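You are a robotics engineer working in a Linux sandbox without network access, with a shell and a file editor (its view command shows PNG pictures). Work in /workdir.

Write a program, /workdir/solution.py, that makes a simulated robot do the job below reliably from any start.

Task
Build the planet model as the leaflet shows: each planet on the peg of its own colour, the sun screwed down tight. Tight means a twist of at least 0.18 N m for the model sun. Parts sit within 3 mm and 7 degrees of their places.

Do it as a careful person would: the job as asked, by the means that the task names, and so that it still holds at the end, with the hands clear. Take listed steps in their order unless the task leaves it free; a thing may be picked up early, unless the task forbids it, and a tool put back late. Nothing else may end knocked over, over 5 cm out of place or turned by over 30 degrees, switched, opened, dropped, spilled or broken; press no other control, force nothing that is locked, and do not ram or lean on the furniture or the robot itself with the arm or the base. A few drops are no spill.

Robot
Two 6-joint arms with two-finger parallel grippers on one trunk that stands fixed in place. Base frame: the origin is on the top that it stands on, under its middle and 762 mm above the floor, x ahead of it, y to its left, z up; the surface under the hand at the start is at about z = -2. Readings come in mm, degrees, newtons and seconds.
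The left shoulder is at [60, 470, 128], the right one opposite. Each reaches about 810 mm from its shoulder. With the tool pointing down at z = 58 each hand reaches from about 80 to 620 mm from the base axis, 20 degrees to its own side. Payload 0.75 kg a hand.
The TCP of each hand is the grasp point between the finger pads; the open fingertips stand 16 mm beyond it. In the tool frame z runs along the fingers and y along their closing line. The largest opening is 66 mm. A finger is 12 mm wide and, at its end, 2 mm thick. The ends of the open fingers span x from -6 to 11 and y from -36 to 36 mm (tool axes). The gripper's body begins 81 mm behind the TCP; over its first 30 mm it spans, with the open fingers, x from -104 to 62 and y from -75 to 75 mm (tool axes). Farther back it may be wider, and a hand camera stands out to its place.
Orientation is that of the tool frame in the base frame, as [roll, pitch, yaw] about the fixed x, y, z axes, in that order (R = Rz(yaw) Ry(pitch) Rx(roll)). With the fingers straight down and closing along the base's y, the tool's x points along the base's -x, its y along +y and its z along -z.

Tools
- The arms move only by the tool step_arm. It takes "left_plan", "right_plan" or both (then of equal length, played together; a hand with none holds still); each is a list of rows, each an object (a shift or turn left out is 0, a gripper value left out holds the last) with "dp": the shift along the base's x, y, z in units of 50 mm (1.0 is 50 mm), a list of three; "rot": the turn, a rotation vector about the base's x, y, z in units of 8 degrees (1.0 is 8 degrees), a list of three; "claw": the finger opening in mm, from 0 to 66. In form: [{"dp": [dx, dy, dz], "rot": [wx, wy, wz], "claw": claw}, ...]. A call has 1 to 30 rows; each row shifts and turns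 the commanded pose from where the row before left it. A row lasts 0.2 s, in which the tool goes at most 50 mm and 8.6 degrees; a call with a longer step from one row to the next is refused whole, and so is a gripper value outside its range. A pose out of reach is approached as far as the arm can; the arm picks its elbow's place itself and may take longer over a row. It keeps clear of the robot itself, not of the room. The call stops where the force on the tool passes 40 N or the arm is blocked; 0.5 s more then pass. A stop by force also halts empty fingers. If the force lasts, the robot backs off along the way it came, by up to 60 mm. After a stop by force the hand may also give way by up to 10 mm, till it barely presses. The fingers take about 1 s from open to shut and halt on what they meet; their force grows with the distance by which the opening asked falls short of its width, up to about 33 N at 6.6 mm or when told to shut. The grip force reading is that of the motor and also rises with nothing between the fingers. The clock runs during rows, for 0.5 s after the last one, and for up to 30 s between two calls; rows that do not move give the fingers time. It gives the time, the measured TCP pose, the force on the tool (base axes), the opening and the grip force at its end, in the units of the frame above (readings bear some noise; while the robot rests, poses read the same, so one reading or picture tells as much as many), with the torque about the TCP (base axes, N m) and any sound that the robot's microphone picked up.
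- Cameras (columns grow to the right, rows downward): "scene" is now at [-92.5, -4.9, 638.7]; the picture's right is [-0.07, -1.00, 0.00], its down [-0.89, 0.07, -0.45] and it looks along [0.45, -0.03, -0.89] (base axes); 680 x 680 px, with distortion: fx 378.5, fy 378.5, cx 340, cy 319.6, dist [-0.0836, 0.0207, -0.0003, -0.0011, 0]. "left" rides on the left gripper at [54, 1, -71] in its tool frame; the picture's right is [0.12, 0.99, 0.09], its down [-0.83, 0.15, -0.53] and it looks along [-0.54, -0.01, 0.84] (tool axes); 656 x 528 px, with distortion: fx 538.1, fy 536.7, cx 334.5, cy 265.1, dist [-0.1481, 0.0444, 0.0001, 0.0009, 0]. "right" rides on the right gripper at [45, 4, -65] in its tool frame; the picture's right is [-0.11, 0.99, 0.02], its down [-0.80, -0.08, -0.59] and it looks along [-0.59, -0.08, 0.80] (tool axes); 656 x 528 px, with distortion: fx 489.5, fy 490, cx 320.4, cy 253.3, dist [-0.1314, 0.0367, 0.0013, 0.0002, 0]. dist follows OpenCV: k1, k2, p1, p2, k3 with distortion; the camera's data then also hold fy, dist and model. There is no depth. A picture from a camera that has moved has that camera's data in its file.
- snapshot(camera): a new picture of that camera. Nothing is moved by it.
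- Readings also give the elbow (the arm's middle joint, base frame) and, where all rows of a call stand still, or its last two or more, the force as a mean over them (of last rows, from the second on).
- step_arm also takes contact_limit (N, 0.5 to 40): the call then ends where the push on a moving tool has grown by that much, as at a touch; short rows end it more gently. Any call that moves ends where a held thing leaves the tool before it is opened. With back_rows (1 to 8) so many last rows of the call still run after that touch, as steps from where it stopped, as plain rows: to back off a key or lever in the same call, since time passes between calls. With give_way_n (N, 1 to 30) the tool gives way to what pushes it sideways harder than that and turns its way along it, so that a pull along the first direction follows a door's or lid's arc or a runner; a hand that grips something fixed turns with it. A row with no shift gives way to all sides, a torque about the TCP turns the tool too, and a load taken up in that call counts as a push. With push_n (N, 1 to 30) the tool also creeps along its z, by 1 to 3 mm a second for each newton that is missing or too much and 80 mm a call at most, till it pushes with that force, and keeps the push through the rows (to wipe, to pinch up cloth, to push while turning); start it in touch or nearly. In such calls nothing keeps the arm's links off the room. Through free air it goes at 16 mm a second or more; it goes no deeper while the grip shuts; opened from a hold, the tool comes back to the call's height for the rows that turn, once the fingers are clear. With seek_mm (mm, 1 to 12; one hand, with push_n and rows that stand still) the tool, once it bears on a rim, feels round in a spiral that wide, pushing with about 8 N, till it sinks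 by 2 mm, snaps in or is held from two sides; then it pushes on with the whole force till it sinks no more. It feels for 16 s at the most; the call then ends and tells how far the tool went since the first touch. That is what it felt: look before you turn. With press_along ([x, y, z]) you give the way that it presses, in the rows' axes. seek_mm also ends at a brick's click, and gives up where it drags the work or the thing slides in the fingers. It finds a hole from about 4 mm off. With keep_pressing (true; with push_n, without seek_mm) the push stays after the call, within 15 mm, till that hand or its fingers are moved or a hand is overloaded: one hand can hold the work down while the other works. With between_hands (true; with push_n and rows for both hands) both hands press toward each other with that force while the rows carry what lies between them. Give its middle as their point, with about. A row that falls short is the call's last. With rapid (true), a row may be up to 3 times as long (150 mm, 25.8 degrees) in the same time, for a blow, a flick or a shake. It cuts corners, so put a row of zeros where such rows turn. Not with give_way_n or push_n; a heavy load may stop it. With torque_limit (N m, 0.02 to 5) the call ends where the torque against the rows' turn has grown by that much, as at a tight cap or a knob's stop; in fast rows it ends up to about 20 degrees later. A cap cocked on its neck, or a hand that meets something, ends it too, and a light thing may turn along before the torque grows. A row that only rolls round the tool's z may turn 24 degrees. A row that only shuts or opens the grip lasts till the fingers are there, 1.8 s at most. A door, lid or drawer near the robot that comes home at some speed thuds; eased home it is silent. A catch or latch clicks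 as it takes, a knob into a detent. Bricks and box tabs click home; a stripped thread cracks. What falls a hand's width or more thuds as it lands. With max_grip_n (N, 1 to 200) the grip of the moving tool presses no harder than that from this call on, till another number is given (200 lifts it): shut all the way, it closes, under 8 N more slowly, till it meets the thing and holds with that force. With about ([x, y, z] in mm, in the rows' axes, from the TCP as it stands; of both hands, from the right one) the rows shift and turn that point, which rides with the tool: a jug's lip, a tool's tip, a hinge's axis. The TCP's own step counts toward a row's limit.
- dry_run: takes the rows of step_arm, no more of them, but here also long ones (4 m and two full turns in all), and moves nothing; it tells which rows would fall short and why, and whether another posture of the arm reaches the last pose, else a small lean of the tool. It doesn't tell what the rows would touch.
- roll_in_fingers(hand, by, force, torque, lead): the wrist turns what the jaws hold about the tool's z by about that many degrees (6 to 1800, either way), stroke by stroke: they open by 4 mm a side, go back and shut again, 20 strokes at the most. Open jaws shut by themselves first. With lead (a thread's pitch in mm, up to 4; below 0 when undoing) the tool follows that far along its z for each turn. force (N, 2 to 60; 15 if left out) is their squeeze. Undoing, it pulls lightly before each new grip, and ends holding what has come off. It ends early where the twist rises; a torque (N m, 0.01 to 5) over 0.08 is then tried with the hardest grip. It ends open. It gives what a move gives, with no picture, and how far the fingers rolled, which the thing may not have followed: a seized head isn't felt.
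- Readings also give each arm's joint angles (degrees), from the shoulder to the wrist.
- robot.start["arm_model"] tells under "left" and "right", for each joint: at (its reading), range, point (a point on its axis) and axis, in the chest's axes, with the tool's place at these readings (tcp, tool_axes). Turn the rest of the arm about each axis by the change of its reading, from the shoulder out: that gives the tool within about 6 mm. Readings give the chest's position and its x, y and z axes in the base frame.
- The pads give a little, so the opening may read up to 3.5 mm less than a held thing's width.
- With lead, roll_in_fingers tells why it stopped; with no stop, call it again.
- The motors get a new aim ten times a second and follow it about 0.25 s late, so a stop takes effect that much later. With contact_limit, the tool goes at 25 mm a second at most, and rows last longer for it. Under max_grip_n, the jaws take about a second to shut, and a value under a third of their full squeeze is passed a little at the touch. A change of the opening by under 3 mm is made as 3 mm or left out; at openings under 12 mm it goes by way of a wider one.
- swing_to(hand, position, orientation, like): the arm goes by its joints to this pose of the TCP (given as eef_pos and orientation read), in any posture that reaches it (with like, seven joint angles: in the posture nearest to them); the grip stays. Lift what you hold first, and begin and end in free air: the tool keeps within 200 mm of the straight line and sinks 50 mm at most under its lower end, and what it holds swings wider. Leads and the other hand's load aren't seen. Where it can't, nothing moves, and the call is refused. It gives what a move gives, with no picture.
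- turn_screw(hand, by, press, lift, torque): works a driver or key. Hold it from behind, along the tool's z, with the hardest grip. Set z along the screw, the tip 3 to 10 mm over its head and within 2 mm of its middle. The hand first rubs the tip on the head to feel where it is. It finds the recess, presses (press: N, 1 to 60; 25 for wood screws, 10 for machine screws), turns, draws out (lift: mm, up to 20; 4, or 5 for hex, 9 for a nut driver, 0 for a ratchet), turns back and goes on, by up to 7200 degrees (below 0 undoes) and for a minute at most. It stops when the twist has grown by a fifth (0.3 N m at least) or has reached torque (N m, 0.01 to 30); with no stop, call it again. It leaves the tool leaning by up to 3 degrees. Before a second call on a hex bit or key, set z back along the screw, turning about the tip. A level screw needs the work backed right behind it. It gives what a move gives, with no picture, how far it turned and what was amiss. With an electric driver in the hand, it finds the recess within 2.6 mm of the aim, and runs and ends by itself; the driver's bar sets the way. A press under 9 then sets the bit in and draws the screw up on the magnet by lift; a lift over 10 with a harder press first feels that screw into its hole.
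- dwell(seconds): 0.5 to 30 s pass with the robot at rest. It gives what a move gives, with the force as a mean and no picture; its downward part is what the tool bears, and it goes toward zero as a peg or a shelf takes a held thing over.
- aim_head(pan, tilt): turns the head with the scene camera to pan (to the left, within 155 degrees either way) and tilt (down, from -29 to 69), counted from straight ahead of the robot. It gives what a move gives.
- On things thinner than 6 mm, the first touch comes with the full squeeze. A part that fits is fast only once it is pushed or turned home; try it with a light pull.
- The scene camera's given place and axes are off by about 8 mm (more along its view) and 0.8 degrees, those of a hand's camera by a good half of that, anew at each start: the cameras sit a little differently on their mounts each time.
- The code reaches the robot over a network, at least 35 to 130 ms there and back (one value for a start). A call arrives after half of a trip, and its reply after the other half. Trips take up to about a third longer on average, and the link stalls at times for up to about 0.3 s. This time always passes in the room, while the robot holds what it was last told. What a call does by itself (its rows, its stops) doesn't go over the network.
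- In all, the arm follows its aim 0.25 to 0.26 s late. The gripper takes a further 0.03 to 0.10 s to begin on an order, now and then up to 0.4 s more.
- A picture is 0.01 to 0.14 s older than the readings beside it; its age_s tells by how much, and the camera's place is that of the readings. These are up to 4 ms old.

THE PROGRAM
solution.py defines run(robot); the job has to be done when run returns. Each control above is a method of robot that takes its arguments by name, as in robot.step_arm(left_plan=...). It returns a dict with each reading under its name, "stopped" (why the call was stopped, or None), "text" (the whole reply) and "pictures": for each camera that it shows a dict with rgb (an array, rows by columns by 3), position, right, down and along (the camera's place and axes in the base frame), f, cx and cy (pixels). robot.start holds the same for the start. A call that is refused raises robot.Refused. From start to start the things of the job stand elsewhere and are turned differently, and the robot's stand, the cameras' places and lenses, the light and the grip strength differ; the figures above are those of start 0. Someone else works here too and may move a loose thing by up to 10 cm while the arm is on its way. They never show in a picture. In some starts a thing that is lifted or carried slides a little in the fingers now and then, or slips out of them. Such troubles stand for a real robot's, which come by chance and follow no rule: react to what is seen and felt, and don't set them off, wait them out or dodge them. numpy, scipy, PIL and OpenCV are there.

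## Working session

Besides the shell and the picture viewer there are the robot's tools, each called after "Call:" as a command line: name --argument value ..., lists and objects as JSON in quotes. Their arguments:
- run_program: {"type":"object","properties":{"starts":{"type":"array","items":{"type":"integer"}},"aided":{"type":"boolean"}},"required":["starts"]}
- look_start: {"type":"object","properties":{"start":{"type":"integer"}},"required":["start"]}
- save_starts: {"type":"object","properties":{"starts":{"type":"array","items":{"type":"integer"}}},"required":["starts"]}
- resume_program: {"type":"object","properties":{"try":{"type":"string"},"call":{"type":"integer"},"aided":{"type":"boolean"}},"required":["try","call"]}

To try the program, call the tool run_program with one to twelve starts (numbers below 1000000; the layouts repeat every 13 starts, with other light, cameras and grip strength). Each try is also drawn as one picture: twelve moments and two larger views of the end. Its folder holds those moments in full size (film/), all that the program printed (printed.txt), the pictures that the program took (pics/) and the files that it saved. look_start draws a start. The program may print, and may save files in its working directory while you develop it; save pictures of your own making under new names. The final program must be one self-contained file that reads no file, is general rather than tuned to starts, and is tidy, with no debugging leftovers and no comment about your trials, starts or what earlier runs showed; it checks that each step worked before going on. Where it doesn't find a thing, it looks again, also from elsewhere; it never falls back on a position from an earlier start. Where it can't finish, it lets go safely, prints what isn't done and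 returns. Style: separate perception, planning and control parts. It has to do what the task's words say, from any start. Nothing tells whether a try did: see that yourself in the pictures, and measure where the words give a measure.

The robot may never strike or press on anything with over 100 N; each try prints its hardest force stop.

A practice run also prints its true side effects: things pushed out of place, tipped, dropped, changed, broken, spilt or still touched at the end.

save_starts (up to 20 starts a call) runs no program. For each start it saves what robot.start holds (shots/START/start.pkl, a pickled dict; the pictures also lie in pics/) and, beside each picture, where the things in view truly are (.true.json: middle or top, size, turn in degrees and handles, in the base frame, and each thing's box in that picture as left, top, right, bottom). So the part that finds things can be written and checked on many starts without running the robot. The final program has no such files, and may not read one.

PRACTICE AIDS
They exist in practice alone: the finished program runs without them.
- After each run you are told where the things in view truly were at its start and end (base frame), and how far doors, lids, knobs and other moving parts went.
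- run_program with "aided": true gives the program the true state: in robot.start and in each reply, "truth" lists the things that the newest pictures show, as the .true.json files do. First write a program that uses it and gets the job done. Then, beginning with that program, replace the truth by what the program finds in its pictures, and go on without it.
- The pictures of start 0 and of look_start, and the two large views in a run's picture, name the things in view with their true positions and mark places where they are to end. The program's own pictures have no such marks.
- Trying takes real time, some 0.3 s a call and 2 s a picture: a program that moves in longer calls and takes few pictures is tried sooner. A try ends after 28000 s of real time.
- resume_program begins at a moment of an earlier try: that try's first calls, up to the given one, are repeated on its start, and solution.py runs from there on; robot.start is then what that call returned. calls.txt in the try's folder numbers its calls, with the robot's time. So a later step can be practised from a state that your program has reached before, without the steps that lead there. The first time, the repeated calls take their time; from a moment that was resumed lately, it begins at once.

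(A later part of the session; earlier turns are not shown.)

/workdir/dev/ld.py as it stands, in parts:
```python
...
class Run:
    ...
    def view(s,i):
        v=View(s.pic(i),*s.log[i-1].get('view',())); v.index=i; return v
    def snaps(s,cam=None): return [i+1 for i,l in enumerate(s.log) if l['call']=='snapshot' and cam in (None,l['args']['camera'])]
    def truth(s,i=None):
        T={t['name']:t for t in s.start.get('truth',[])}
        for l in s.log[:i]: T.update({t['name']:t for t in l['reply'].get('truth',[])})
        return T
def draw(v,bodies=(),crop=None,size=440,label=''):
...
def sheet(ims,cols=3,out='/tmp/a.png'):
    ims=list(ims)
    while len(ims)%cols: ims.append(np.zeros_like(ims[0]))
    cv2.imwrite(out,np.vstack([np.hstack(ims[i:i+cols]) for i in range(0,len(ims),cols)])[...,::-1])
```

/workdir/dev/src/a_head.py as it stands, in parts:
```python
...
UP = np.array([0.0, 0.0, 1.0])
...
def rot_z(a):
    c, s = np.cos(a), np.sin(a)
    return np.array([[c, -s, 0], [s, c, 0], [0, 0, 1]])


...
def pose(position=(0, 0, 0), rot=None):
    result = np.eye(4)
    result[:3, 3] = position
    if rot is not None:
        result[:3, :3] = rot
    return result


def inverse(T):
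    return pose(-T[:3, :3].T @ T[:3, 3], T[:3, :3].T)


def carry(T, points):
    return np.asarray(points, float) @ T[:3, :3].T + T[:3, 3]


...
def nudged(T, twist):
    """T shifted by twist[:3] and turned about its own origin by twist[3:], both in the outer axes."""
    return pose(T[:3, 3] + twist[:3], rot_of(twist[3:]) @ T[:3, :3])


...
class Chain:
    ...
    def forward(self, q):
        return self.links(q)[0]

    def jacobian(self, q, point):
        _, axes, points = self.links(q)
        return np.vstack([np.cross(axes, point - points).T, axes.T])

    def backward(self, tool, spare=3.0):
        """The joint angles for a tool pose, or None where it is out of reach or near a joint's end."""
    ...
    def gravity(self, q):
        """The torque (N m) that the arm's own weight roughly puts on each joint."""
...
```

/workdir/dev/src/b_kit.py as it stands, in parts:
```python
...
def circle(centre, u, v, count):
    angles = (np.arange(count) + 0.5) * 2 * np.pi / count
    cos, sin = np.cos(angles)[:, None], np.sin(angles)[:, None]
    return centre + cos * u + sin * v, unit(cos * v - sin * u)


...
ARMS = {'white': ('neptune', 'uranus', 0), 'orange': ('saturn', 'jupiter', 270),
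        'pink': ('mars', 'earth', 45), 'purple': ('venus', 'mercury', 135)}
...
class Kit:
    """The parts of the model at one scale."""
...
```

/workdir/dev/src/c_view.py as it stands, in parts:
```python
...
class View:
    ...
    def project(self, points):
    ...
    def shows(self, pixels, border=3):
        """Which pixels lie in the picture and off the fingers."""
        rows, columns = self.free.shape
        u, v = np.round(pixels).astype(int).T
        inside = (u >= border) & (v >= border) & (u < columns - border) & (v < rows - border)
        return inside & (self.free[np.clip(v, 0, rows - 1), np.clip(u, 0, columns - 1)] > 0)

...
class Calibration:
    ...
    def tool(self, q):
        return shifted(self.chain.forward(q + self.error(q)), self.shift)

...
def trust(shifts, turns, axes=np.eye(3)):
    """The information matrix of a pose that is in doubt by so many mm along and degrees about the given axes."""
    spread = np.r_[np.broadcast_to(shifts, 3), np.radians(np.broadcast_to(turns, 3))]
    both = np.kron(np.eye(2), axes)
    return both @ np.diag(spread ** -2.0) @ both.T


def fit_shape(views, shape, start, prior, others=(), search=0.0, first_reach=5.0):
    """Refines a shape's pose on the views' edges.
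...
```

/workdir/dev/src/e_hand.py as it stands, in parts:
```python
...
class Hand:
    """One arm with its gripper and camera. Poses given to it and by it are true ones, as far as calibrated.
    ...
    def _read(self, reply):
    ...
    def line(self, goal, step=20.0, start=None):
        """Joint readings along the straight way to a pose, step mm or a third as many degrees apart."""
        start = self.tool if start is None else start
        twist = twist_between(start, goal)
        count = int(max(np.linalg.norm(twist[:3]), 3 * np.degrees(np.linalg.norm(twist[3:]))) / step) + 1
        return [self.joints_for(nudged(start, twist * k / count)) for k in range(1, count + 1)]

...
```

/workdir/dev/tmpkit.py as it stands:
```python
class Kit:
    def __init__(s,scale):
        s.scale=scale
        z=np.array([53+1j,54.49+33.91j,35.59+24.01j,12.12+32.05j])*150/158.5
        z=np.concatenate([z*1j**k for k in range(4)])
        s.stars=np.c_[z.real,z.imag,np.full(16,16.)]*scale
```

Call:
run_program --starts '[0,1,2,3,4,5,6,8,9,10,11,12]' --aided true

```text
start 0: the program ran to its end; ended at 175 s after 114 calls; force stops 0; side effects: none; picture: runs/010_start0/film.png
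truly, at the start (base frame, mm): star base middle [290.0, -23.0, 39.0], turned -55.0 degrees; white orbit arm middle [214.0, 232.0, 22.0], turned 89.0 degrees; orange orbit arm middle [264.0, 261.0, 22.0], turned -86.0 degrees; pink orbit arm middle [311.0, 263.0, 22.0], turned 89.0 degrees; purple orbit arm middle [381.0, 286.0, 22.0], turned 90.0 degrees; planet mercury middle [186.0, -267.0, 18.0], turned 18.0 degrees; planet venus middle [280.0, -408.0, 20.0], turned -91.0 degrees; planet earth middle [222.0, -388.0, 20.0], turned -110.0 degrees; planet mars middle [342.0, -284.0, 19.0], turned -68.0 degrees; planet jupiter middle [288.0, -314.0, 27.0], turned 134.0 degrees; planet saturn middle [189.0, -333.0, 24.0], turned 173.0 degrees; planet uranus middle [272.0, -227.0, 23.0], turned 22.0 degrees; planet neptune middle [339.0, -209.0, 22.0], turned 119.0 degrees; planet ring middle [377.0, 175.0, 16.0], turned -79.0 degrees; model sun middle [365.0, -386.0, 38.0], turned 50.0 degrees; crank sharpener crank middle [518.0, 412.0, 90.0], turned to -0.0 degrees (shut 0.0, open 360.0)
truly, at the end (base frame, mm): star base middle [290.0, -23.0, 39.0], turned -55.0 degrees; white orbit arm middle [214.0, 232.0, 22.0], turned 89.0 degrees; orange orbit arm middle [264.0, 261.0, 22.0], turned -86.0 degrees; pink orbit arm middle [311.0, 263.0, 22.0], turned 89.0 degrees; purple orbit arm middle [381.0, 286.0, 22.0], turned 90.0 degrees; planet mercury middle [186.0, -267.0, 18.0], turned 18.0 degrees; planet venus middle [280.0, -408.0, 20.0], turned -91.0 degrees; planet earth middle [222.0, -388.0, 20.0], turned -110.0 degrees; planet mars middle [342.0, -284.0, 19.0], turned -68.0 degrees; planet jupiter middle [288.0, -314.0, 27.0], turned 134.0 degrees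; planet saturn middle [189.0, -333.0, 24.0], turned 173.0 degrees; planet uranus middle [272.0, -227.0, 23.0], turned 22.0 degrees; planet neptune middle [339.0, -209.0, 22.0], turned 119.0 degrees; planet ring middle [377.0, 175.0, 16.0], turned -79.0 degrees; model sun middle [365.0, -386.0, 38.0], turned 50.0 degrees; blunt pencil middle [276.0, 449.0, 2.0], turned 92.0 degrees
truly, parts that move: crank sharpener crank turns from 0 (shut) to 360 (open) degrees: -0 at the start, -0 to -0 on the way, -0 at the end

start 1: the program ran to its end; ended at 176 s after 114 calls; force stops 0; side effects: none; picture: runs/010_start1/film.png
truly, at the start (base frame, mm): star base middle [294.0, -115.0, 37.0], turned -69.0 degrees; white orbit arm middle [262.0, 175.0, 21.0], turned 88.0 degrees; orange orbit arm middle [315.0, 172.0, 21.0], turned 86.0 degrees; pink orbit arm middle [375.0, 194.0, 21.0], turned 88.0 degrees; purple orbit arm middle [427.0, 177.0, 21.0], turned -119.0 degrees; planet mercury middle [304.0, -469.0, 16.0], turned 134.0 degrees; planet venus middle [208.0, -336.0, 18.0], turned 96.0 degrees; planet earth middle [366.0, -417.0, 18.0], turned 69.0 degrees; planet mars middle [219.0, -480.0, 17.0], turned 72.0 degrees; planet jupiter middle [295.0, -393.0, 26.0], turned -122.0 degrees; planet saturn middle [227.0, -393.0, 22.0], turned 45.0 degrees; planet uranus middle [367.0, -311.0, 21.0], turned 152.0 degrees; planet neptune middle [285.0, -351.0, 20.0], turned -175.0 degrees; planet ring middle [427.0, 83.0, 15.0], turned 82.0 degrees; model sun middle [361.0, -477.0, 36.0], turned 119.0 degrees; wooden star middle [398.0, 526.0, 0.0], turned 142.0 degrees
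truly, at the end (base frame, mm): star base middle [294.0, -115.0, 37.0], turned -69.0 degrees; white orbit arm middle [262.0, 175.0, 21.0], turned 88.0 degrees; orange orbit arm middle [315.0, 172.0, 21.0], turned 86.0 degrees; pink orbit arm middle [375.0, 194.0, 21.0], turned 88.0 degrees; purple orbit arm middle [427.0, 177.0, 21.0], turned -119.0 degrees; planet mercury middle [304.0, -469.0, 16.0], turned 134.0 degrees; planet venus middle [208.0, -336.0, 18.0], turned 96.0 degrees; planet earth middle [366.0, -417.0, 18.0], turned 69.0 degrees; planet mars middle [219.0, -480.0, 17.0], turned 72.0 degrees; planet jupiter middle [295.0, -393.0, 26.0], turned -122.0 degrees; planet saturn middle [227.0, -393.0, 22.0], turned 45.0 degrees; planet uranus middle [367.0, -311.0, 21.0], turned 152.0 degrees; planet neptune middle [285.0, -351.0, 20.0], turned -175.0 degrees; planet ring middle [427.0, 83.0, 15.0], turned 82.0 degrees; model sun middle [361.0, -477.0, 36.0], turned 119.0 degrees; parts tray middle [302.0, -410.0, 3.0], turned -88.0 degrees

start 2: the program ran to its end; ended at 183 s after 114 calls; force stops 0; side effects: none; picture: runs/010_start2/film.png
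truly, at the start (base frame, mm): star base middle [292.0, -87.0, 33.0], turned -71.0 degrees; white orbit arm middle [232.0, 183.0, 18.0], turned 84.0 degrees; orange orbit arm middle [293.0, 179.0, 18.0], turned 101.0 degrees; pink orbit arm middle [333.0, 193.0, 18.0], turned 105.0 degrees; purple orbit arm middle [396.0, 193.0, 18.0], turned 124.0 degrees; planet mercury middle [250.0, -290.0, 12.0], turned -122.0 degrees; planet venus middle [366.0, -375.0, 14.0], turned -177.0 degrees; planet earth middle [328.0, -267.0, 14.0], turned 7.0 degrees; planet mars middle [326.0, -421.0, 13.0], turned 93.0 degrees; planet jupiter middle [299.0, -366.0, 22.0], turned 32.0 degrees; planet saturn middle [226.0, -353.0, 18.0], turned 123.0 degrees; planet uranus middle [398.0, -258.0, 17.0], turned -37.0 degrees; planet neptune middle [259.0, -440.0, 16.0], turned -91.0 degrees; planet ring middle [370.0, 93.0, 12.0], turned -73.0 degrees; model sun middle [382.0, -444.0, 32.0], turned 88.0 degrees; parts tray middle [313.0, -356.0, -1.0], turned -90.0 degrees
truly, at the end (base frame, mm): star base middle [292.0, -87.0, 33.0], turned -71.0 degrees; white orbit arm middle [232.0, 183.0, 18.0], turned 84.0 degrees; orange orbit arm middle [293.0, 179.0, 18.0], turned 101.0 degrees; pink orbit arm middle [333.0, 193.0, 18.0], turned 105.0 degrees; purple orbit arm middle [396.0, 193.0, 18.0], turned 124.0 degrees; planet mercury middle [250.0, -290.0, 12.0], turned -122.0 degrees; planet venus middle [366.0, -375.0, 14.0], turned -177.0 degrees; planet earth middle [328.0, -267.0, 14.0], turned 7.0 degrees; planet mars middle [326.0, -421.0, 13.0], turned 93.0 degrees; planet jupiter middle [299.0, -366.0, 22.0], turned 32.0 degrees; planet saturn middle [226.0, -353.0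, 18.0], turned 123.0 degrees; planet uranus middle [398.0, -258.0, 17.0], turned -37.0 degrees; planet neptune middle [259.0, -440.0, 16.0], turned -91.0 degrees; planet ring middle [370.0, 93.0, 12.0], turned -73.0 degrees; model sun middle [382.0, -444.0, 32.0], turned 88.0 degrees; blunt pencil middle [323.0, 402.0, -3.0], turned 89.0 degrees

start 3: the program ran to its end; ended at 177 s after 114 calls; force stops 0; side effects: none; picture: runs/010_start3/film.png
truly, at the start (base frame, mm): star base middle [355.0, -3.0, 39.0], turned -80.0 degrees; white orbit arm middle [210.0, 218.0, 23.0], turned 89.0 degrees; orange orbit arm middle [261.0, 219.0, 23.0], turned -77.0 degrees; pink orbit arm middle [311.0, 263.0, 23.0], turned 101.0 degrees; purple orbit arm middle [384.0, 239.0, 23.0], turned -96.0 degrees; planet mercury middle [283.0, -261.0, 18.0], turned -111.0 degrees; planet venus middle [284.0, -419.0, 20.0], turned -66.0 degrees; planet earth middle [381.0, -389.0, 20.0], turned 149.0 degrees; planet mars middle [445.0, -308.0, 19.0], turned 92.0 degrees; planet jupiter middle [355.0, -341.0, 28.0], turned -167.0 degrees; planet saturn middle [303.0, -319.0, 24.0], turned -179.0 degrees; planet uranus middle [435.0, -270.0, 23.0], turned -7.0 degrees; planet neptune middle [386.0, -255.0, 22.0], turned -52.0 degrees; planet ring middle [376.0, 146.0, 17.0], turned 85.0 degrees; model sun middle [474.0, -380.0, 38.0], turned 64.0 degrees; crank sharpener crank middle [494.0, 418.0, 89.0], turned to 0.0 degrees (shut 0.0, open 360.0)
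truly, at the end (base frame, mm): star base middle [355.0, -3.0, 39.0], turned -80.0 degrees; white orbit arm middle [210.0, 218.0, 23.0], turned 89.0 degrees; orange orbit arm middle [261.0, 219.0, 23.0], turned -77.0 degrees; pink orbit arm middle [311.0, 263.0, 23.0], turned 101.0 degrees; purple orbit arm middle [384.0, 239.0, 23.0], turned -96.0 degrees; planet mercury middle [283.0, -261.0, 18.0], turned -111.0 degrees; planet venus middle [284.0, -419.0, 20.0], turned -66.0 degrees; planet earth middle [381.0, -389.0, 20.0], turned 149.0 degrees; planet mars middle [445.0, -308.0, 19.0], turned 92.0 degrees; planet jupiter middle [355.0, -341.0, 28.0], turned -167.0 degrees; planet saturn middle [303.0, -319.0, 24.0], turned -179.0 degrees; planet uranus middle [435.0, -270.0, 23.0], turned -7.0 degrees; planet neptune middle [386.0, -255.0, 22.0], turned -52.0 degrees; planet ring middle [376.0, 146.0, 17.0], turned 85.0 degrees; model sun middle [474.0, -380.0, 38.0], turned 64.0 degrees; motif dial middle [457.0, 310.0, 141.0], turned to 0.0 degrees (shut 0.0, open 70.0)
truly, parts that move: crank sharpener crank turns from 0 (shut) to 360 (open) degrees: 0 at the start, 0 to 0 on the way, 0 at the end; motif dial turns from 0 (shut) to 70 (open) degrees: 0 at the start, 0 to 0 on the way, 0 at the end

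start 4: the program ran to its end; ended at 172 s after 114 calls; force stops 0; side effects: none; picture: runs/010_start4/film.png
truly, at the start (base frame, mm): star base middle [312.0, -92.0, 39.0], turned -102.0 degrees; white orbit arm middle [266.0, 149.0, 22.0], turned 93.0 degrees; orange orbit arm middle [312.0, 162.0, 22.0], turned -86.0 degrees; pink orbit arm middle [360.0, 158.0, 22.0], turned 97.0 degrees; purple orbit arm middle [407.0, 171.0, 22.0], turned 119.0 degrees; planet mercury middle [267.0, -335.0, 18.0], turned 19.0 degrees; planet venus middle [398.0, -398.0, 20.0], turned 90.0 degrees; planet earth middle [257.0, -475.0, 20.0], turned 16.0 degrees; planet mars middle [339.0, -478.0, 19.0], turned -93.0 degrees; planet jupiter middle [339.0, -384.0, 28.0], turned 3.0 degrees; planet saturn middle [272.0, -398.0, 24.0], turned 24.0 degrees; planet uranus middle [405.0, -353.0, 23.0], turned 161.0 degrees; planet neptune middle [351.0, -320.0, 22.0], turned -123.0 degrees; planet ring middle [410.0, 70.0, 16.0], turned 79.0 degrees; model sun middle [408.0, -460.0, 38.0], turned 24.0 degrees; crank sharpener middle [540.0, 407.0, 56.0], turned -84.0 degrees
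truly, at the end (base frame, mm): star base middle [312.0, -92.0, 39.0], turned -102.0 degrees; white orbit arm middle [266.0, 149.0, 22.0], turned 93.0 degrees; orange orbit arm middle [312.0, 162.0, 22.0], turned -86.0 degrees; pink orbit arm middle [360.0, 158.0, 22.0], turned 97.0 degrees; purple orbit arm middle [407.0, 171.0, 22.0], turned 119.0 degrees; planet mercury middle [267.0, -335.0, 18.0], turned 19.0 degrees; planet venus middle [398.0, -398.0, 20.0], turned 90.0 degrees; planet earth middle [257.0, -475.0, 20.0], turned 16.0 degrees; planet mars middle [339.0, -478.0, 19.0], turned -93.0 degrees; planet jupiter middle [339.0, -384.0, 28.0], turned 3.0 degrees; planet saturn middle [272.0, -398.0, 24.0], turned 24.0 degrees; planet uranus middle [405.0, -353.0, 23.0], turned 161.0 degrees; planet neptune middle [351.0, -320.0, 22.0], turned -123.0 degrees; planet ring middle [410.0, 70.0, 16.0], turned 79.0 degrees; model sun middle [408.0, -460.0, 38.0], turned 24.0 degrees; blunt pencil middle [303.0, 412.0, 2.0], turned 92.0 degrees

start 5: the program ran to its end; ended at 176 s after 114 calls; force stops 0; side effects: none; picture: runs/010_start5/film.png
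truly, at the start (base frame, mm): star base middle [338.0, -100.0, 31.0], turned -127.0 degrees; white orbit arm middle [256.0, 170.0, 15.0], turned -96.0 degrees; orange orbit arm middle [307.0, 174.0, 15.0], turned -96.0 degrees; pink orbit arm middle [358.0, 180.0, 15.0], turned -96.0 degrees; purple orbit arm middle [408.0, 176.0, 15.0], turned -96.0 degrees; planet mercury middle [235.0, -473.0, 11.0], turned -86.0 degrees; planet venus middle [378.0, -391.0, 13.0], turned -86.0 degrees; planet earth middle [226.0, -326.0, 13.0], turned -86.0 degrees; planet mars middle [309.0, -469.0, 12.0], turned -86.0 degrees; planet jupiter middle [304.0, -395.0, 20.0], turned -86.0 degrees; planet saturn middle [231.0, -400.0, 17.0], turned -86.0 degrees; planet uranus middle [373.0, -317.0, 16.0], turned -86.0 degrees; planet neptune middle [300.0, -322.0, 15.0], turned -86.0 degrees; planet ring middle [397.0, 77.0, 10.0], turned -96.0 degrees; model sun middle [379.0, -461.0, 30.0], turned -86.0 degrees; parts tray middle [304.0, -395.0, -1.0], turned -86.0 degrees
truly, at the end (base frame, mm): star base middle [338.0, -100.0, 31.0], turned -127.0 degrees; white orbit arm middle [256.0, 170.0, 15.0], turned -96.0 degrees; orange orbit arm middle [307.0, 174.0, 15.0], turned -96.0 degrees; pink orbit arm middle [358.0, 180.0, 15.0], turned -96.0 degrees; purple orbit arm middle [408.0, 176.0, 15.0], turned -96.0 degrees; planet mercury middle [235.0, -473.0, 11.0], turned -86.0 degrees; planet venus middle [378.0, -391.0, 13.0], turned -86.0 degrees; planet earth middle [226.0, -326.0, 13.0], turned -86.0 degrees; planet mars middle [309.0, -469.0, 12.0], turned -86.0 degrees; planet jupiter middle [304.0, -395.0, 20.0], turned -86.0 degrees; planet saturn middle [231.0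, -400.0, 17.0], turned -86.0 degrees; planet uranus middle [373.0, -317.0, 16.0], turned -86.0 degrees; planet neptune middle [300.0, -322.0, 15.0], turned -86.0 degrees; planet ring middle [397.0, 77.0, 10.0], turned -96.0 degrees; model sun middle [379.0, -461.0, 30.0], turned -86.0 degrees; parts tray middle [304.0, -395.0, -1.0], turned -86.0 degrees

start 6: the program ran to its end; ended at 177 s after 114 calls; force stops 0; side effects: none; picture: runs/010_start6/film.png
truly, at the start (base frame, mm): star base middle [365.0, -123.0, 37.0], turned -114.0 degrees; white orbit arm middle [275.0, 165.0, 20.0], turned -92.0 degrees; orange orbit arm middle [316.0, 171.0, 20.0], turned 89.0 degrees; pink orbit arm middle [383.0, 177.0, 20.0], turned -91.0 degrees; purple orbit arm middle [429.0, 183.0, 20.0], turned 87.0 degrees; planet mercury middle [251.0, -300.0, 16.0], turned 119.0 degrees; planet venus middle [318.0, -486.0, 18.0], turned -58.0 degrees; planet earth middle [408.0, -338.0, 18.0], turned 87.0 degrees; planet mars middle [406.0, -409.0, 17.0], turned 119.0 degrees; planet jupiter middle [326.0, -405.0, 26.0], turned -96.0 degrees; planet saturn middle [392.0, -463.0, 22.0], turned 60.0 degrees; planet uranus middle [359.0, -311.0, 21.0], turned 73.0 degrees; planet neptune middle [273.0, -444.0, 20.0], turned 88.0 degrees; planet ring middle [427.0, 72.0, 15.0], turned 108.0 degrees; model sun middle [247.0, -381.0, 36.0], turned 154.0 degrees; wooden star middle [375.0, 517.0, -1.0], turned 145.0 degrees
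truly, at the end (base frame, mm): star base middle [365.0, -123.0, 37.0], turned -114.0 degrees; white orbit arm middle [275.0, 165.0, 20.0], turned -92.0 degrees; orange orbit arm middle [316.0, 171.0, 20.0], turned 89.0 degrees; pink orbit arm middle [383.0, 177.0, 20.0], turned -91.0 degrees; purple orbit arm middle [429.0, 183.0, 20.0], turned 87.0 degrees; planet mercury middle [251.0, -300.0, 16.0], turned 119.0 degrees; planet venus middle [318.0, -486.0, 18.0], turned -58.0 degrees; planet earth middle [408.0, -338.0, 18.0], turned 87.0 degrees; planet mars middle [406.0, -409.0, 17.0], turned 119.0 degrees; planet jupiter middle [326.0, -405.0, 26.0], turned -96.0 degrees; planet saturn middle [392.0, -463.0, 22.0], turned 60.0 degrees; planet uranus middle [359.0, -311.0, 21.0], turned 73.0 degrees; planet neptune middle [273.0, -444.0, 20.0], turned 88.0 degrees; planet ring middle [427.0, 72.0, 15.0], turned 108.0 degrees; model sun middle [247.0, -381.0, 36.0], turned 154.0 degrees; wooden rosette middle [282.0, 512.0, -1.0], turned 89.0 degrees

start 8: the program ran to its end; ended at 182 s after 114 calls; force stops 0; side effects: none; picture: runs/010_start8/film.png
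truly, at the start (base frame, mm): star base middle [347.0, -97.0, 36.0], turned -65.0 degrees; white orbit arm middle [244.0, 176.0, 20.0], turned 101.0 degrees; orange orbit arm middle [296.0, 210.0, 20.0], turned 87.0 degrees; pink orbit arm middle [360.0, 226.0, 20.0], turned -100.0 degrees; purple orbit arm middle [416.0, 216.0, 20.0], turned 83.0 degrees; planet mercury middle [265.0, -490.0, 16.0], turned -136.0 degrees; planet venus middle [329.0, -445.0, 17.0], turned 25.0 degrees; planet earth middle [369.0, -265.0, 18.0], turned -161.0 degrees; planet mars middle [412.0, -360.0, 17.0], turned -164.0 degrees; planet jupiter middle [343.0, -368.0, 25.0], turned 67.0 degrees; planet saturn middle [265.0, -398.0, 22.0], turned 150.0 degrees; planet uranus middle [281.0, -326.0, 20.0], turned 61.0 degrees; planet neptune middle [209.0, -347.0, 20.0], turned -144.0 degrees; planet ring middle [413.0, 117.0, 15.0], turned -74.0 degrees; model sun middle [395.0, -414.0, 35.0], turned -168.0 degrees; crank sharpener middle [527.0, 419.0, 61.0], turned -82.0 degrees
truly, at the end (base frame, mm): star base middle [347.0, -97.0, 36.0], turned -65.0 degrees; white orbit arm middle [244.0, 176.0, 20.0], turned 101.0 degrees; orange orbit arm middle [296.0, 210.0, 20.0], turned 87.0 degrees; pink orbit arm middle [360.0, 226.0, 20.0], turned -100.0 degrees; purple orbit arm middle [416.0, 216.0, 20.0], turned 83.0 degrees; planet mercury middle [265.0, -490.0, 16.0], turned -136.0 degrees; planet venus middle [329.0, -445.0, 17.0], turned 25.0 degrees; planet earth middle [369.0, -265.0, 18.0], turned -161.0 degrees; planet mars middle [412.0, -360.0, 17.0], turned -164.0 degrees; planet jupiter middle [343.0, -368.0, 25.0], turned 67.0 degrees; planet saturn middle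 [265.0, -398.0, 22.0], turned 150.0 degrees; planet uranus middle [281.0, -326.0, 20.0], turned 61.0 degrees; planet neptune middle [209.0, -347.0, 20.0], turned -144.0 degrees; planet ring middle [413.0, 117.0, 15.0], turned -74.0 degrees; model sun middle [395.0, -414.0, 35.0], turned -168.0 degrees; blunt pencil middle [291.0, 413.0, 1.0], turned 94.0 degrees

start 9: the program ran to its end; ended at 195 s after 114 calls; force stops 0; side effects: none; picture: runs/010_start9/film.png
truly, at the start (base frame, mm): star base middle [334.0, -37.0, 36.0], turned -87.0 degrees; white orbit arm middle [245.0, 210.0, 19.0], turned 100.0 degrees; orange orbit arm middle [296.0, 229.0, 19.0], turned -80.0 degrees; pink orbit arm middle [349.0, 265.0, 19.0], turned -79.0 degrees; purple orbit arm middle [410.0, 263.0, 19.0], turned 114.0 degrees; planet mercury middle [415.0, -331.0, 15.0], turned 45.0 degrees; planet venus middle [303.0, -417.0, 17.0], turned -82.0 degrees; planet earth middle [345.0, -280.0, 18.0], turned -61.0 degrees; planet mars middle [260.0, -280.0, 16.0], turned -57.0 degrees; planet jupiter middle [335.0, -345.0, 25.0], turned -143.0 degrees; planet saturn middle [274.0, -358.0, 22.0], turned -80.0 degrees; planet uranus middle [356.0, -393.0, 20.0], turned 32.0 degrees; planet neptune middle [401.0, -279.0, 20.0], turned 129.0 degrees; planet ring middle [418.0, 157.0, 13.0], turned -77.0 degrees; model sun middle [425.0, -438.0, 35.0], turned -110.0 degrees; crank sharpener crank middle [529.0, 386.0, 96.0], turned to 0.0 degrees (shut 0.0, open 360.0)
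truly, at the end (base frame, mm): star base middle [334.0, -37.0, 36.0], turned -87.0 degrees; white orbit arm middle [245.0, 210.0, 19.0], turned 100.0 degrees; orange orbit arm middle [296.0, 229.0, 19.0], turned -80.0 degrees; pink orbit arm middle [349.0, 265.0, 19.0], turned -79.0 degrees; purple orbit arm middle [410.0, 263.0, 19.0], turned 114.0 degrees; planet mercury middle [415.0, -331.0, 15.0], turned 45.0 degrees; planet venus middle [303.0, -417.0, 17.0], turned -82.0 degrees; planet earth middle [345.0, -280.0, 18.0], turned -61.0 degrees; planet mars middle [260.0, -280.0, 16.0], turned -57.0 degrees; planet jupiter middle [335.0, -345.0, 25.0], turned -143.0 degrees; planet saturn middle [274.0, -358.0, 22.0], turned -80.0 degrees; planet uranus middle [356.0, -393.0, 20.0], turned 32.0 degrees; planet neptune middle [401.0, -279.0, 20.0], turned 129.0 degrees; planet ring middle [418.0, 157.0, 13.0], turned -77.0 degrees; model sun middle [425.0, -438.0, 35.0], turned -110.0 degrees; blunt pencil middle [280.0, 443.0, 0.0], turned 96.0 degrees
truly, parts that move: crank sharpener crank turns from 0 (shut) to 360 (open) degrees: 0 at the start, 0 to 0 on the way, 0 at the end

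start 10: the program ran to its end; ended at 176 s after 114 calls; force stops 0; side effects: none; picture: runs/010_start10/film.png
truly, at the start (base frame, mm): star base middle [331.0, -76.0, 31.0], turned -117.0 degrees; white orbit arm middle [234.0, 205.0, 17.0], turned 93.0 degrees; orange orbit arm middle [288.0, 227.0, 17.0], turned -81.0 degrees; pink orbit arm middle [353.0, 217.0, 17.0], turned -80.0 degrees; purple orbit arm middle [402.0, 239.0, 17.0], turned 93.0 degrees; planet mercury middle [244.0, -458.0, 11.0], turned -78.0 degrees; planet venus middle [322.0, -415.0, 12.0], turned -150.0 degrees; planet earth middle [318.0, -297.0, 13.0], turned -68.0 degrees; planet mars middle [383.0, -331.0, 12.0], turned 38.0 degrees; planet jupiter middle [329.0, -374.0, 20.0], turned 78.0 degrees; planet saturn middle [257.0, -366.0, 17.0], turned 36.0 degrees; planet uranus middle [223.0, -326.0, 15.0], turned 34.0 degrees; planet neptune middle [387.0, -268.0, 15.0], turned 97.0 degrees; planet ring middle [409.0, 127.0, 11.0], turned -78.0 degrees; model sun middle [387.0, -399.0, 30.0], turned -52.0 degrees; crank sharpener middle [533.0, 428.0, 53.0], turned -83.0 degrees
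truly, at the end (base frame, mm): star base middle [409.0, -109.0, 31.0], turned -128.0 degrees; white orbit arm middle [234.0, 205.0, 17.0], turned 93.0 degrees; orange orbit arm middle [288.0, 227.0, 17.0], turned -81.0 degrees; pink orbit arm middle [353.0, 217.0, 17.0], turned -80.0 degrees; purple orbit arm middle [402.0, 239.0, 17.0], turned 93.0 degrees; planet mercury middle [244.0, -458.0, 11.0], turned -78.0 degrees; planet venus middle [322.0, -415.0, 12.0], turned -150.0 degrees; planet earth middle [318.0, -297.0, 13.0], turned -68.0 degrees; planet mars middle [383.0, -331.0, 12.0], turned 38.0 degrees; planet jupiter middle [329.0, -374.0, 20.0], turned 78.0 degrees; planet saturn middle [257.0, -366.0, 17.0], turned 36.0 degrees; planet uranus middle [223.0, -326.0, 15.0], turned 34.0 degrees; planet neptune middle [387.0, -268.0, 15.0], turned 97.0 degrees; planet ring middle [409.0, 127.0, 11.0], turned -78.0 degrees; model sun middle [387.0, -399.0, 30.0], turned -52.0 degrees; blunt pencil middle [296.0, 425.0, -4.0], turned 93.0 degrees

start 11: the program ran to its end; ended at 167 s after 114 calls; force stops 0; side effects: none; picture: runs/010_start11/film.png
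truly, at the start (base frame, mm): star base middle [350.0, -88.0, 31.0], turned -97.0 degrees; white orbit arm middle [241.0, 149.0, 15.0], turned 99.0 degrees; orange orbit arm middle [297.0, 183.0, 15.0], turned 96.0 degrees; pink orbit arm middle [367.0, 174.0, 15.0], turned 85.0 degrees; purple orbit arm middle [418.0, 180.0, 15.0], turned -107.0 degrees; planet mercury middle [405.0, -318.0, 11.0], turned 13.0 degrees; planet venus middle [244.0, -272.0, 12.0], turned -96.0 degrees; planet earth middle [357.0, -393.0, 13.0], turned -121.0 degrees; planet mars middle [291.0, -405.0, 12.0], turned 32.0 degrees; planet jupiter middle [358.0, -327.0, 20.0], turned -135.0 degrees; planet saturn middle [260.0, -356.0, 17.0], turned 166.0 degrees; planet uranus middle [421.0, -235.0, 15.0], turned 115.0 degrees; planet neptune middle [332.0, -270.0, 15.0], turned 89.0 degrees; planet ring middle [406.0, 75.0, 9.0], turned 76.0 degrees; model sun middle [433.0, -378.0, 30.0], turned 93.0 degrees; wooden star middle [353.0, 538.0, -6.0], turned 147.0 degrees
truly, at the end (base frame, mm): star base middle [350.0, -88.0, 31.0], turned -97.0 degrees; white orbit arm middle [241.0, 149.0, 15.0], turned 99.0 degrees; orange orbit arm middle [297.0, 183.0, 15.0], turned 96.0 degrees; pink orbit arm middle [367.0, 174.0, 15.0], turned 85.0 degrees; purple orbit arm middle [418.0, 180.0, 15.0], turned -107.0 degrees; planet mercury middle [405.0, -318.0, 11.0], turned 13.0 degrees; planet venus middle [244.0, -272.0, 12.0], turned -96.0 degrees; planet earth middle [357.0, -393.0, 13.0], turned -121.0 degrees; planet mars middle [291.0, -405.0, 12.0], turned 32.0 degrees; planet jupiter middle [358.0, -327.0, 20.0], turned -135.0 degrees; planet saturn middle [260.0, -356.0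, 17.0], turned 166.0 degrees; planet uranus middle [421.0, -235.0, 15.0], turned 115.0 degrees; planet neptune middle [332.0, -270.0, 15.0], turned 89.0 degrees; planet ring middle [406.0, 75.0, 9.0], turned 76.0 degrees; model sun middle [433.0, -378.0, 30.0], turned 93.0 degrees; blunt pencil middle [316.0, 405.0, -5.0], turned 90.0 degrees

start 12: the program ran to its end; ended at 174 s after 114 calls; force stops 0; side effects: none; picture: runs/010_start12/film.png
truly, at the start (base frame, mm): star base middle [367.0, -35.0, 37.0], turned -110.0 degrees; white orbit arm middle [264.0, 198.0, 20.0], turned 78.0 degrees; orange orbit arm middle [315.0, 220.0, 20.0], turned -102.0 degrees; pink orbit arm middle [363.0, 235.0, 20.0], turned -98.0 degrees; purple orbit arm middle [414.0, 256.0, 20.0], turned 78.0 degrees; planet mercury middle [257.0, -278.0, 16.0], turned -66.0 degrees; planet venus middle [339.0, -247.0, 18.0], turned 102.0 degrees; planet earth middle [396.0, -341.0, 19.0], turned -78.0 degrees; planet mars middle [337.0, -393.0, 17.0], turned -14.0 degrees; planet jupiter middle [335.0, -344.0, 26.0], turned -153.0 degrees; planet saturn middle [251.0, -341.0, 22.0], turned -158.0 degrees; planet uranus middle [421.0, -245.0, 21.0], turned 43.0 degrees; planet neptune middle [263.0, -426.0, 21.0], turned 16.0 degrees; planet ring middle [421.0, 126.0, 15.0], turned 71.0 degrees; model sun middle [425.0, -390.0, 36.0], turned 79.0 degrees; parts tray middle [335.0, 212.0, 7.0], turned -89.0 degrees
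truly, at the end (base frame, mm): star base middle [367.0, -35.0, 37.0], turned -110.0 degrees; white orbit arm middle [264.0, 198.0, 20.0], turned 78.0 degrees; orange orbit arm middle [315.0, 220.0, 20.0], turned -102.0 degrees; pink orbit arm middle [363.0, 235.0, 20.0], turned -98.0 degrees; purple orbit arm middle [414.0, 256.0, 20.0], turned 78.0 degrees; planet mercury middle [257.0, -278.0, 16.0], turned -66.0 degrees; planet venus middle [339.0, -247.0, 18.0], turned 102.0 degrees; planet earth middle [396.0, -341.0, 19.0], turned -78.0 degrees; planet mars middle [337.0, -393.0, 17.0], turned -14.0 degrees; planet jupiter middle [335.0, -344.0, 26.0], turned -153.0 degrees; planet saturn middle [251.0, -341.0, 22.0], turned -158.0 degrees; planet uranus middle [421.0, -245.0, 21.0], turned 43.0 degrees; planet neptune middle [263.0, -426.0, 21.0], turned 16.0 degrees; planet ring middle [421.0, 126.0, 15.0], turned 71.0 degrees; model sun middle [425.0, -390.0, 36.0], turned 79.0 degrees; blunt pencil middle [321.0, 427.0, 2.0], turned 91.0 degrees
```

View /tmp/c.png

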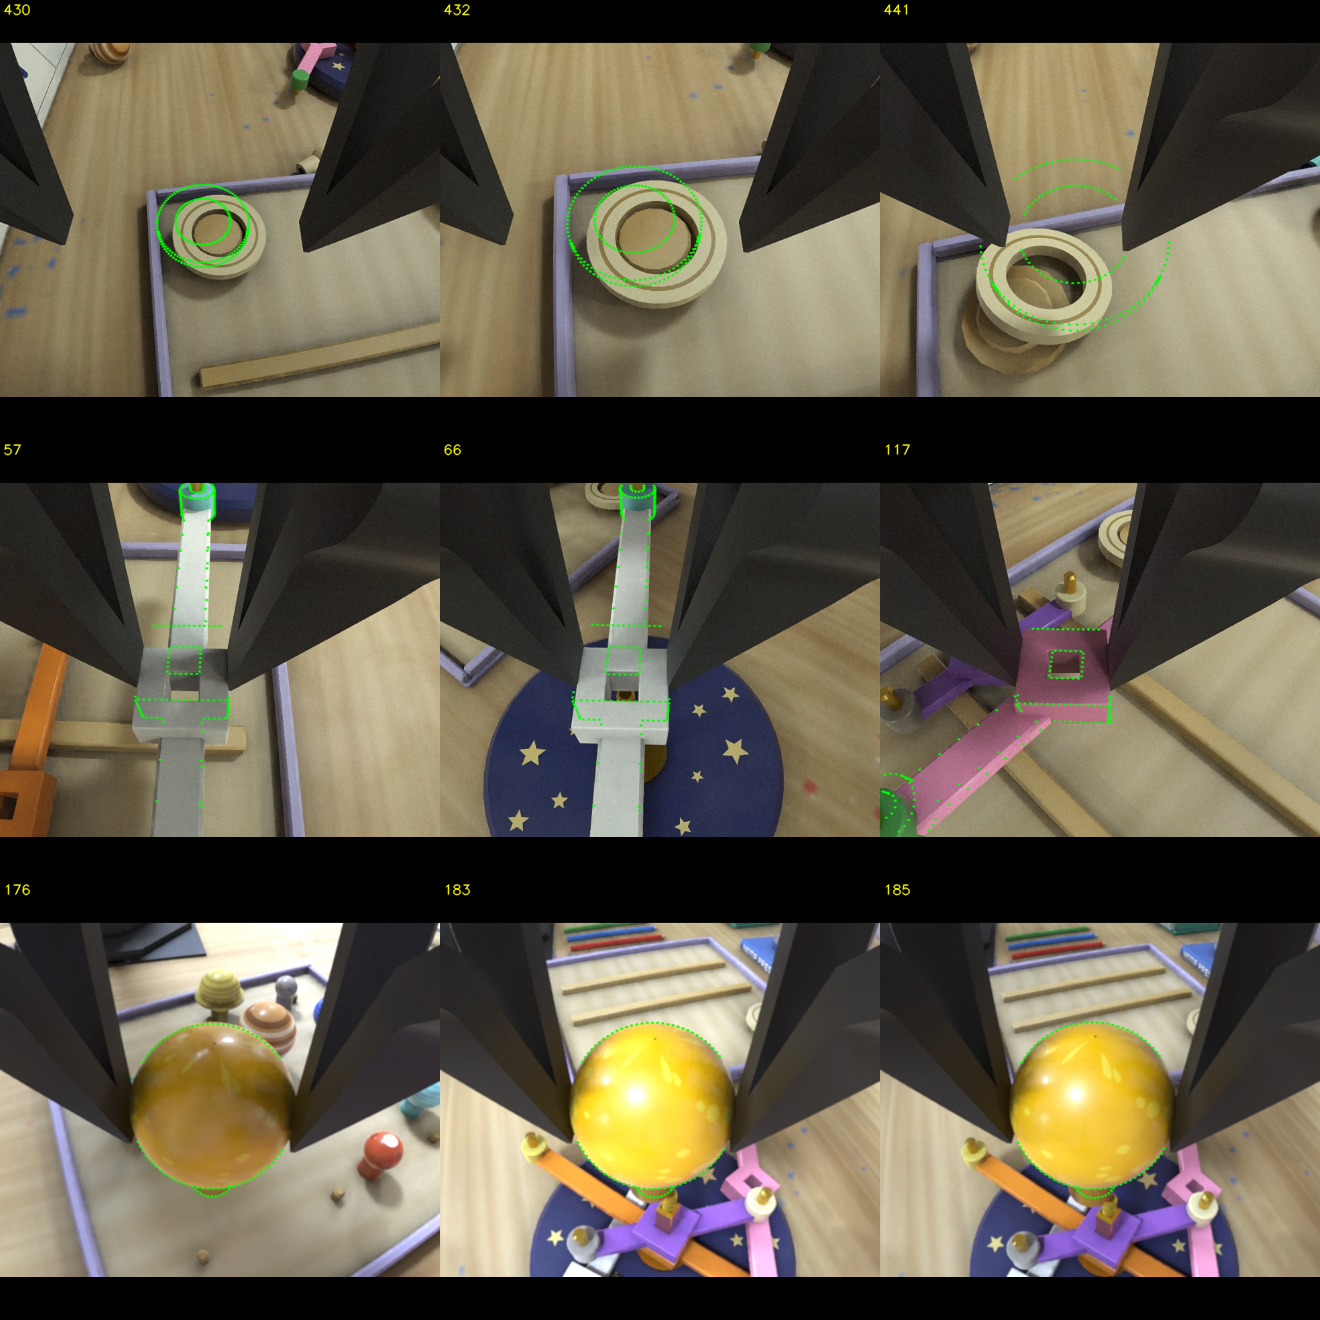

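```bash
cd /workdir; ls -la --time-style=full-iso runs/010_*/printed.txt | awk '{printf substr($7,1,8)" "}'; echo; cat > /tmp/t.py <<'EOF'
exec(open('/workdir/dev/ld.py').read())
T=[]
for d in sorted(glob.glob('runs/010_*')):
    for t in Run(os.path.basename(d)).notes['trials']: t['run']=d[-7:]; T.append(t)
for j in range(6):
    w=np.array([t['way'][j] for t in T]); m=np.array([t['miss'][j] for t in T]); print('slide miss J',j+1,(m*np.sign(w)).mean().round(2),(m*np.sign(w)).std().round(2))
S=np.array([t['steps'][-1][1] for t in T]); print('sink',S.mean(0),S.std(0), np.mean([t['way'][1]>0 for t in T]))
ims=[]
for n in (1,3):
  for j in (0,3,4):
    def sim(p,plot=None):
        e=[]
        for t in T:
            if t['steps'][0][2]!=n or abs(t['way'][j])<.3: continue
            lead=np.sign(t['way'][j])*p[0]+t['miss'][j]*p[3]
            for c,d,_ in t['steps'][:5]:
                lead+=c[j]; pr=np.sign(lead)*max(abs(lead)-p[1],0)/(1+np.exp(-(abs(lead)-p[2])/.02)); e.append(d[j]-pr)
                if plot is not None: cv2.circle(plot,(int(220+200*lead),int(220-200*d[j])),2,(255,0,0) if t['side']=='left' else (0,0,255),-1)
                lead-=d[j]
        return np.array(e)
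    o=least_squares(sim,[.15,.12,.2,.5]); im=np.full((440,440,3),255,np.uint8)
    for k in range(20,440,50): cv2.line(im,(k,0),(k,440),(200,200,200)); cv2.line(im,(0,k),(440,k),(200,200,200))
    sim(o.x,im); ims.append(im); print(n,j+1,o.x,o.fun.std().round(3))
sheet(ims)
EOF
python3 /tmp/t.py
```

```text
13:26:41 13:26:04 13:24:52 13:26:44 13:26:48 13:25:02 13:25:12 13:26:08 13:26:49 13:25:41 13:25:29 13:25:06 
slide miss J 1 0.02 0.13
slide miss J 2 0.02 0.17
slide miss J 3 -0.17 0.26
slide miss J 4 -0.1 0.2
slide miss J 5 0.0 0.27
slide miss J 6 -0.08 0.26
sink [ 0.    0.94  0.03  0.01 -0.13 -0.02] [0.08 0.17 0.11 0.24 0.24 0.2 ] 1.0
1 1 [ 0.15  0.18 -0.73  0.5 ] 0.073
1 4 [ 0.22  0.21 -0.53  0.39] 0.198
1 5 [ 0.2   0.21 -1.59  0.63] 0.2
3 1 [ 0.16  0.16 -0.43  0.57] 0.087
3 4 [ 0.17  0.23 -0.5   0.56] 0.205
3 5 [ 0.22  0.22 -0.51  0.6 ] 0.197
```

View /tmp/a.png

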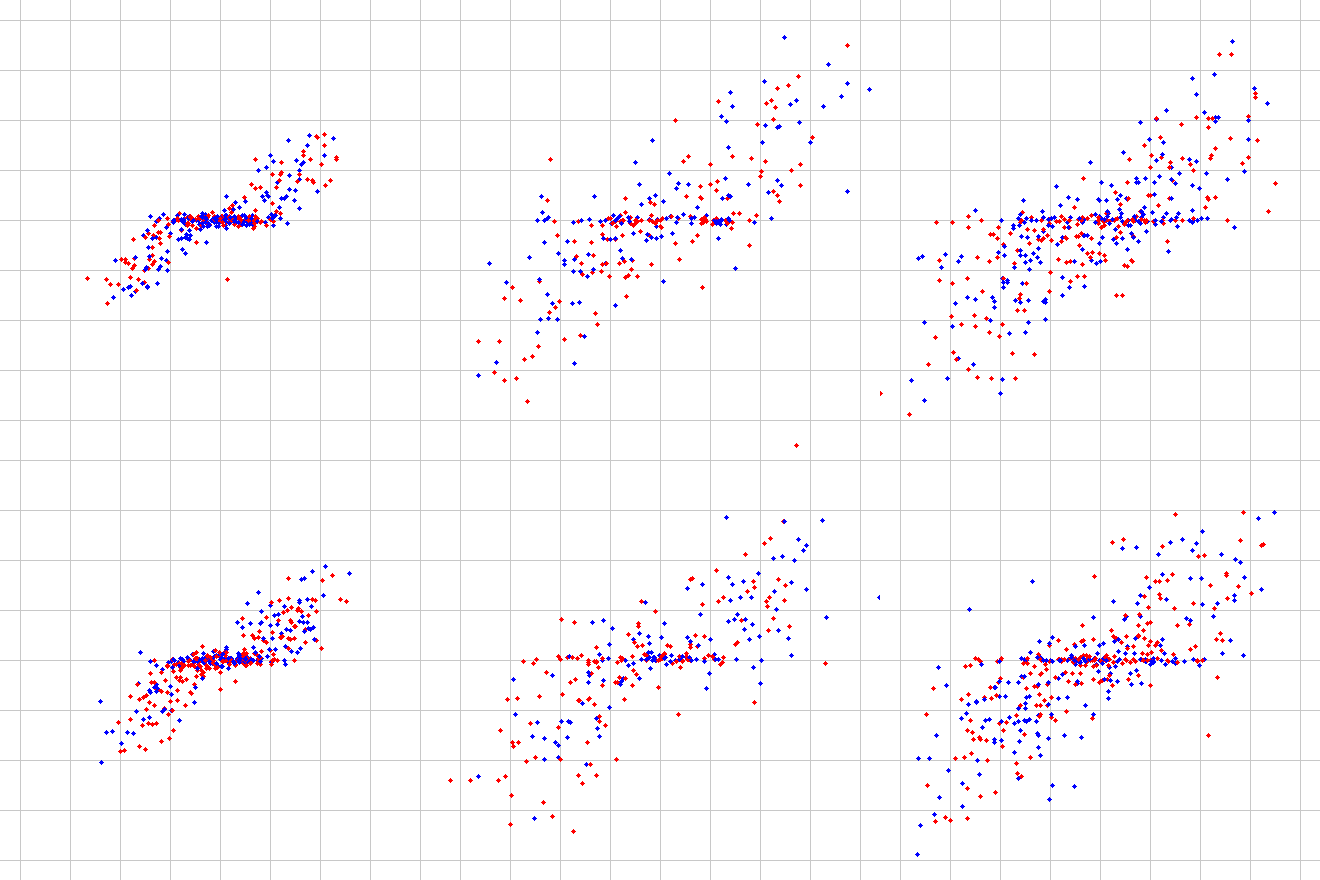

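```bash
cd /workdir; cat > /tmp/t.py <<'EOF'
__name__='x'
exec(open('/workdir/dev/small.py').read())
from scipy.optimize import minimize
SE=[]
for d in ['runs/009_start7']+sorted(glob.glob('runs/010_*'))[:7]:
  r=Run(os.path.basename(d))
  for side in ('left','right'):
    class Rb: start=r.start
    h=Hand(Rb,side); C=h.chain.forward(h.q); out=[]; q00=h.q
    for n,l in enumerate(r.log):
        if l['call']=='step_arm' and side+'_plan' in l['args']:
            Q=[]
            for row in l['args'][side+'_plan']:
                C=nudged(C,np.r_[np.array(row.get('dp',[0,0,0]))*50,np.radians(8)*np.array(row.get('rot',[0,0,0]))]); Q.append(h.chain.backward(C,-3))
            q0=h.q; h._read(l['reply'])
            if l['reply']['stopped']: break
            Q=np.array([q for q in Q if q is not None and np.isfinite(q).all()])[-6:]; G=np.array([h.chain.gravity(q) for q in Q])
            use=abs(h.force[2])<4 and 'dp' in l['args'][side+'_plan'][0] and len(l['args'][side+'_plan'])<9 and len(out)>2
            out.append((Q,G,q0,h.q,h.chain.jacobian(h.q,h.tool[:3,3]-20*UP)[:3],use,abs(h.force[2])<4))
        elif l['call']!='snapshot' and l['args'].get('hand')==side:
            h._read(l['reply']); SE.append(out); out=[]; C=h.chain.forward(h.q)
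    SE.append(out)
def sim(p):
    f=np.radians(p[:6]); fl=np.radians([0,p[6],0,0,0,0]); dr=np.radians([0,.15,.12,0,0,0]); K=p[7:13]; E=[]
    for out in SE:
        b=np.zeros(6)
        for k,(Q,G,q0,q,J,use,free) in enumerate(out):
            x=q0
            for c,w in zip(Q+b+dr*G,f+fl*np.abs(G)): x=np.minimum(np.maximum(x,c-w),c+w)
            e=q-x
            if use: E.append(np.r_[J@e,np.degrees(e)])
            if free: s=np.clip(e,-.007,.007); b=b+np.maximum(K,1/(k+1))*s+(e-s)
    return np.array(E)
p=np.r_[.14,.22,.45,.22,.2,.12,.075,np.ones(6)]
print(np.sqrt((sim(p)**2).mean(0)))
p[7:]=.4; o=least_squares(lambda p:sim(p)[:,3:].ravel(),p,diff_step=.03,max_nfev=8); print(o.x.round(3).tolist()); E=sim(o.x); print(np.sqrt((E**2).mean(0)),len(E), np.percentile(np.hypot(E[:,0],E[:,1]),[50,80,95,99]))
EOF
python3 /tmp/t.py
```

```text
[0.9  0.97 1.33 0.11 0.18 0.22 0.26 0.26 0.29]
[0.154, 0.286, 0.382, 0.173, 0.153, 0.192, 0.074, 0.68, 0.509, 0.597, 0.572, 0.521, 0.415]
[0.79 0.82 1.1  0.11 0.16 0.2  0.24 0.24 0.27] 884 [0.88 1.39 2.04 2.81]
```

```bash
cd /workdir; cat > /tmp/t.py <<'EOF'
exec(open('/workdir/dev/ld.py').read())
r=Run('008_start7'); TR=r.truth(); ims=[]
for n in ARMS:
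    far,near,_=ARMS[n]; p=Kit(1.0).parts[n]; t=TR[n+' orbit arm']
    T=pose(np.array(t['centre'])+[-2,1,-10],rot_z(np.radians(t['yaw'])))@pose([-p.shape[2].place[0,3],0,0])
    V=[r.view(i) for i in r.notes[n]]
    H=fit_shape(V[1:2],p.shape[:3],T,trust((9,9,2),(.3,.3,3)),search=8).pose
    H=fit_shape(V,p.shape[:3],H,trust((9,9,2),(.3,.3,3))).pose
    print(n,H[:3,3],t['centre'])
    for k in (3,5):
        o=[]
        for i in r.snaps('left')[15:40]:
            v=r.view(i); f0=fit_shape([v],p.shape[:3],H,trust((2,2,.3),(.1,.1,.3)))
            if not v.shows(v.project(carry(H,[p.shape[k].centre,[0,0,6]])),30).all(): continue
            f=fit_shape([v],p.shape[k:k+2],f0.pose,trust((9,9,.1),.1),search=8); o.append(np.r_[(inverse(f0.pose)@f.pose)[:2,3]+p.shape[k].centre[:2],f.support])
        print('  ',len(o),np.median(o,0) if o else '',np.std(o,0) if o else '')
    ims+=[draw(V[0],[(p.shape,H)],'auto')]
    if n in('white','pink'): ims+=[draw(V[3],[(p.shape,H)],'auto')]
sheet(ims)
EOF
python3 /tmp/t.py
```

```text
white [207.18 211.42   9.8 ] [211.0, 214.0, 22.0]
   2 [103.94  -0.47   0.85] [0.06 0.35 0.05]
   5 [-94.28  -0.13   0.8 ] [0.29 0.13 0.07]
orange [264.83 249.69   9.47] [271.0, 239.0, 22.0]
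   7 [92.61 -0.1   0.86] [0.33 0.13 0.03]
   3 [-75.88  -0.1    0.81] [0.07 0.11 0.06]
pink [308.78 263.11   8.77] [314.0, 254.0, 22.0]
   9 [68.18  0.13  0.8 ] [0.28 0.2  0.05]
   6 [-56.21  -0.21   0.8 ] [0.24 0.18 0.06]
purple [357.4  276.32   8.63] [363.0, 268.0, 22.0]
   10 [50.19 -0.27  0.82] [0.33 0.11 0.07]
   9 [-40.14  -0.14   0.8 ] [0.19 0.16 0.04]
```

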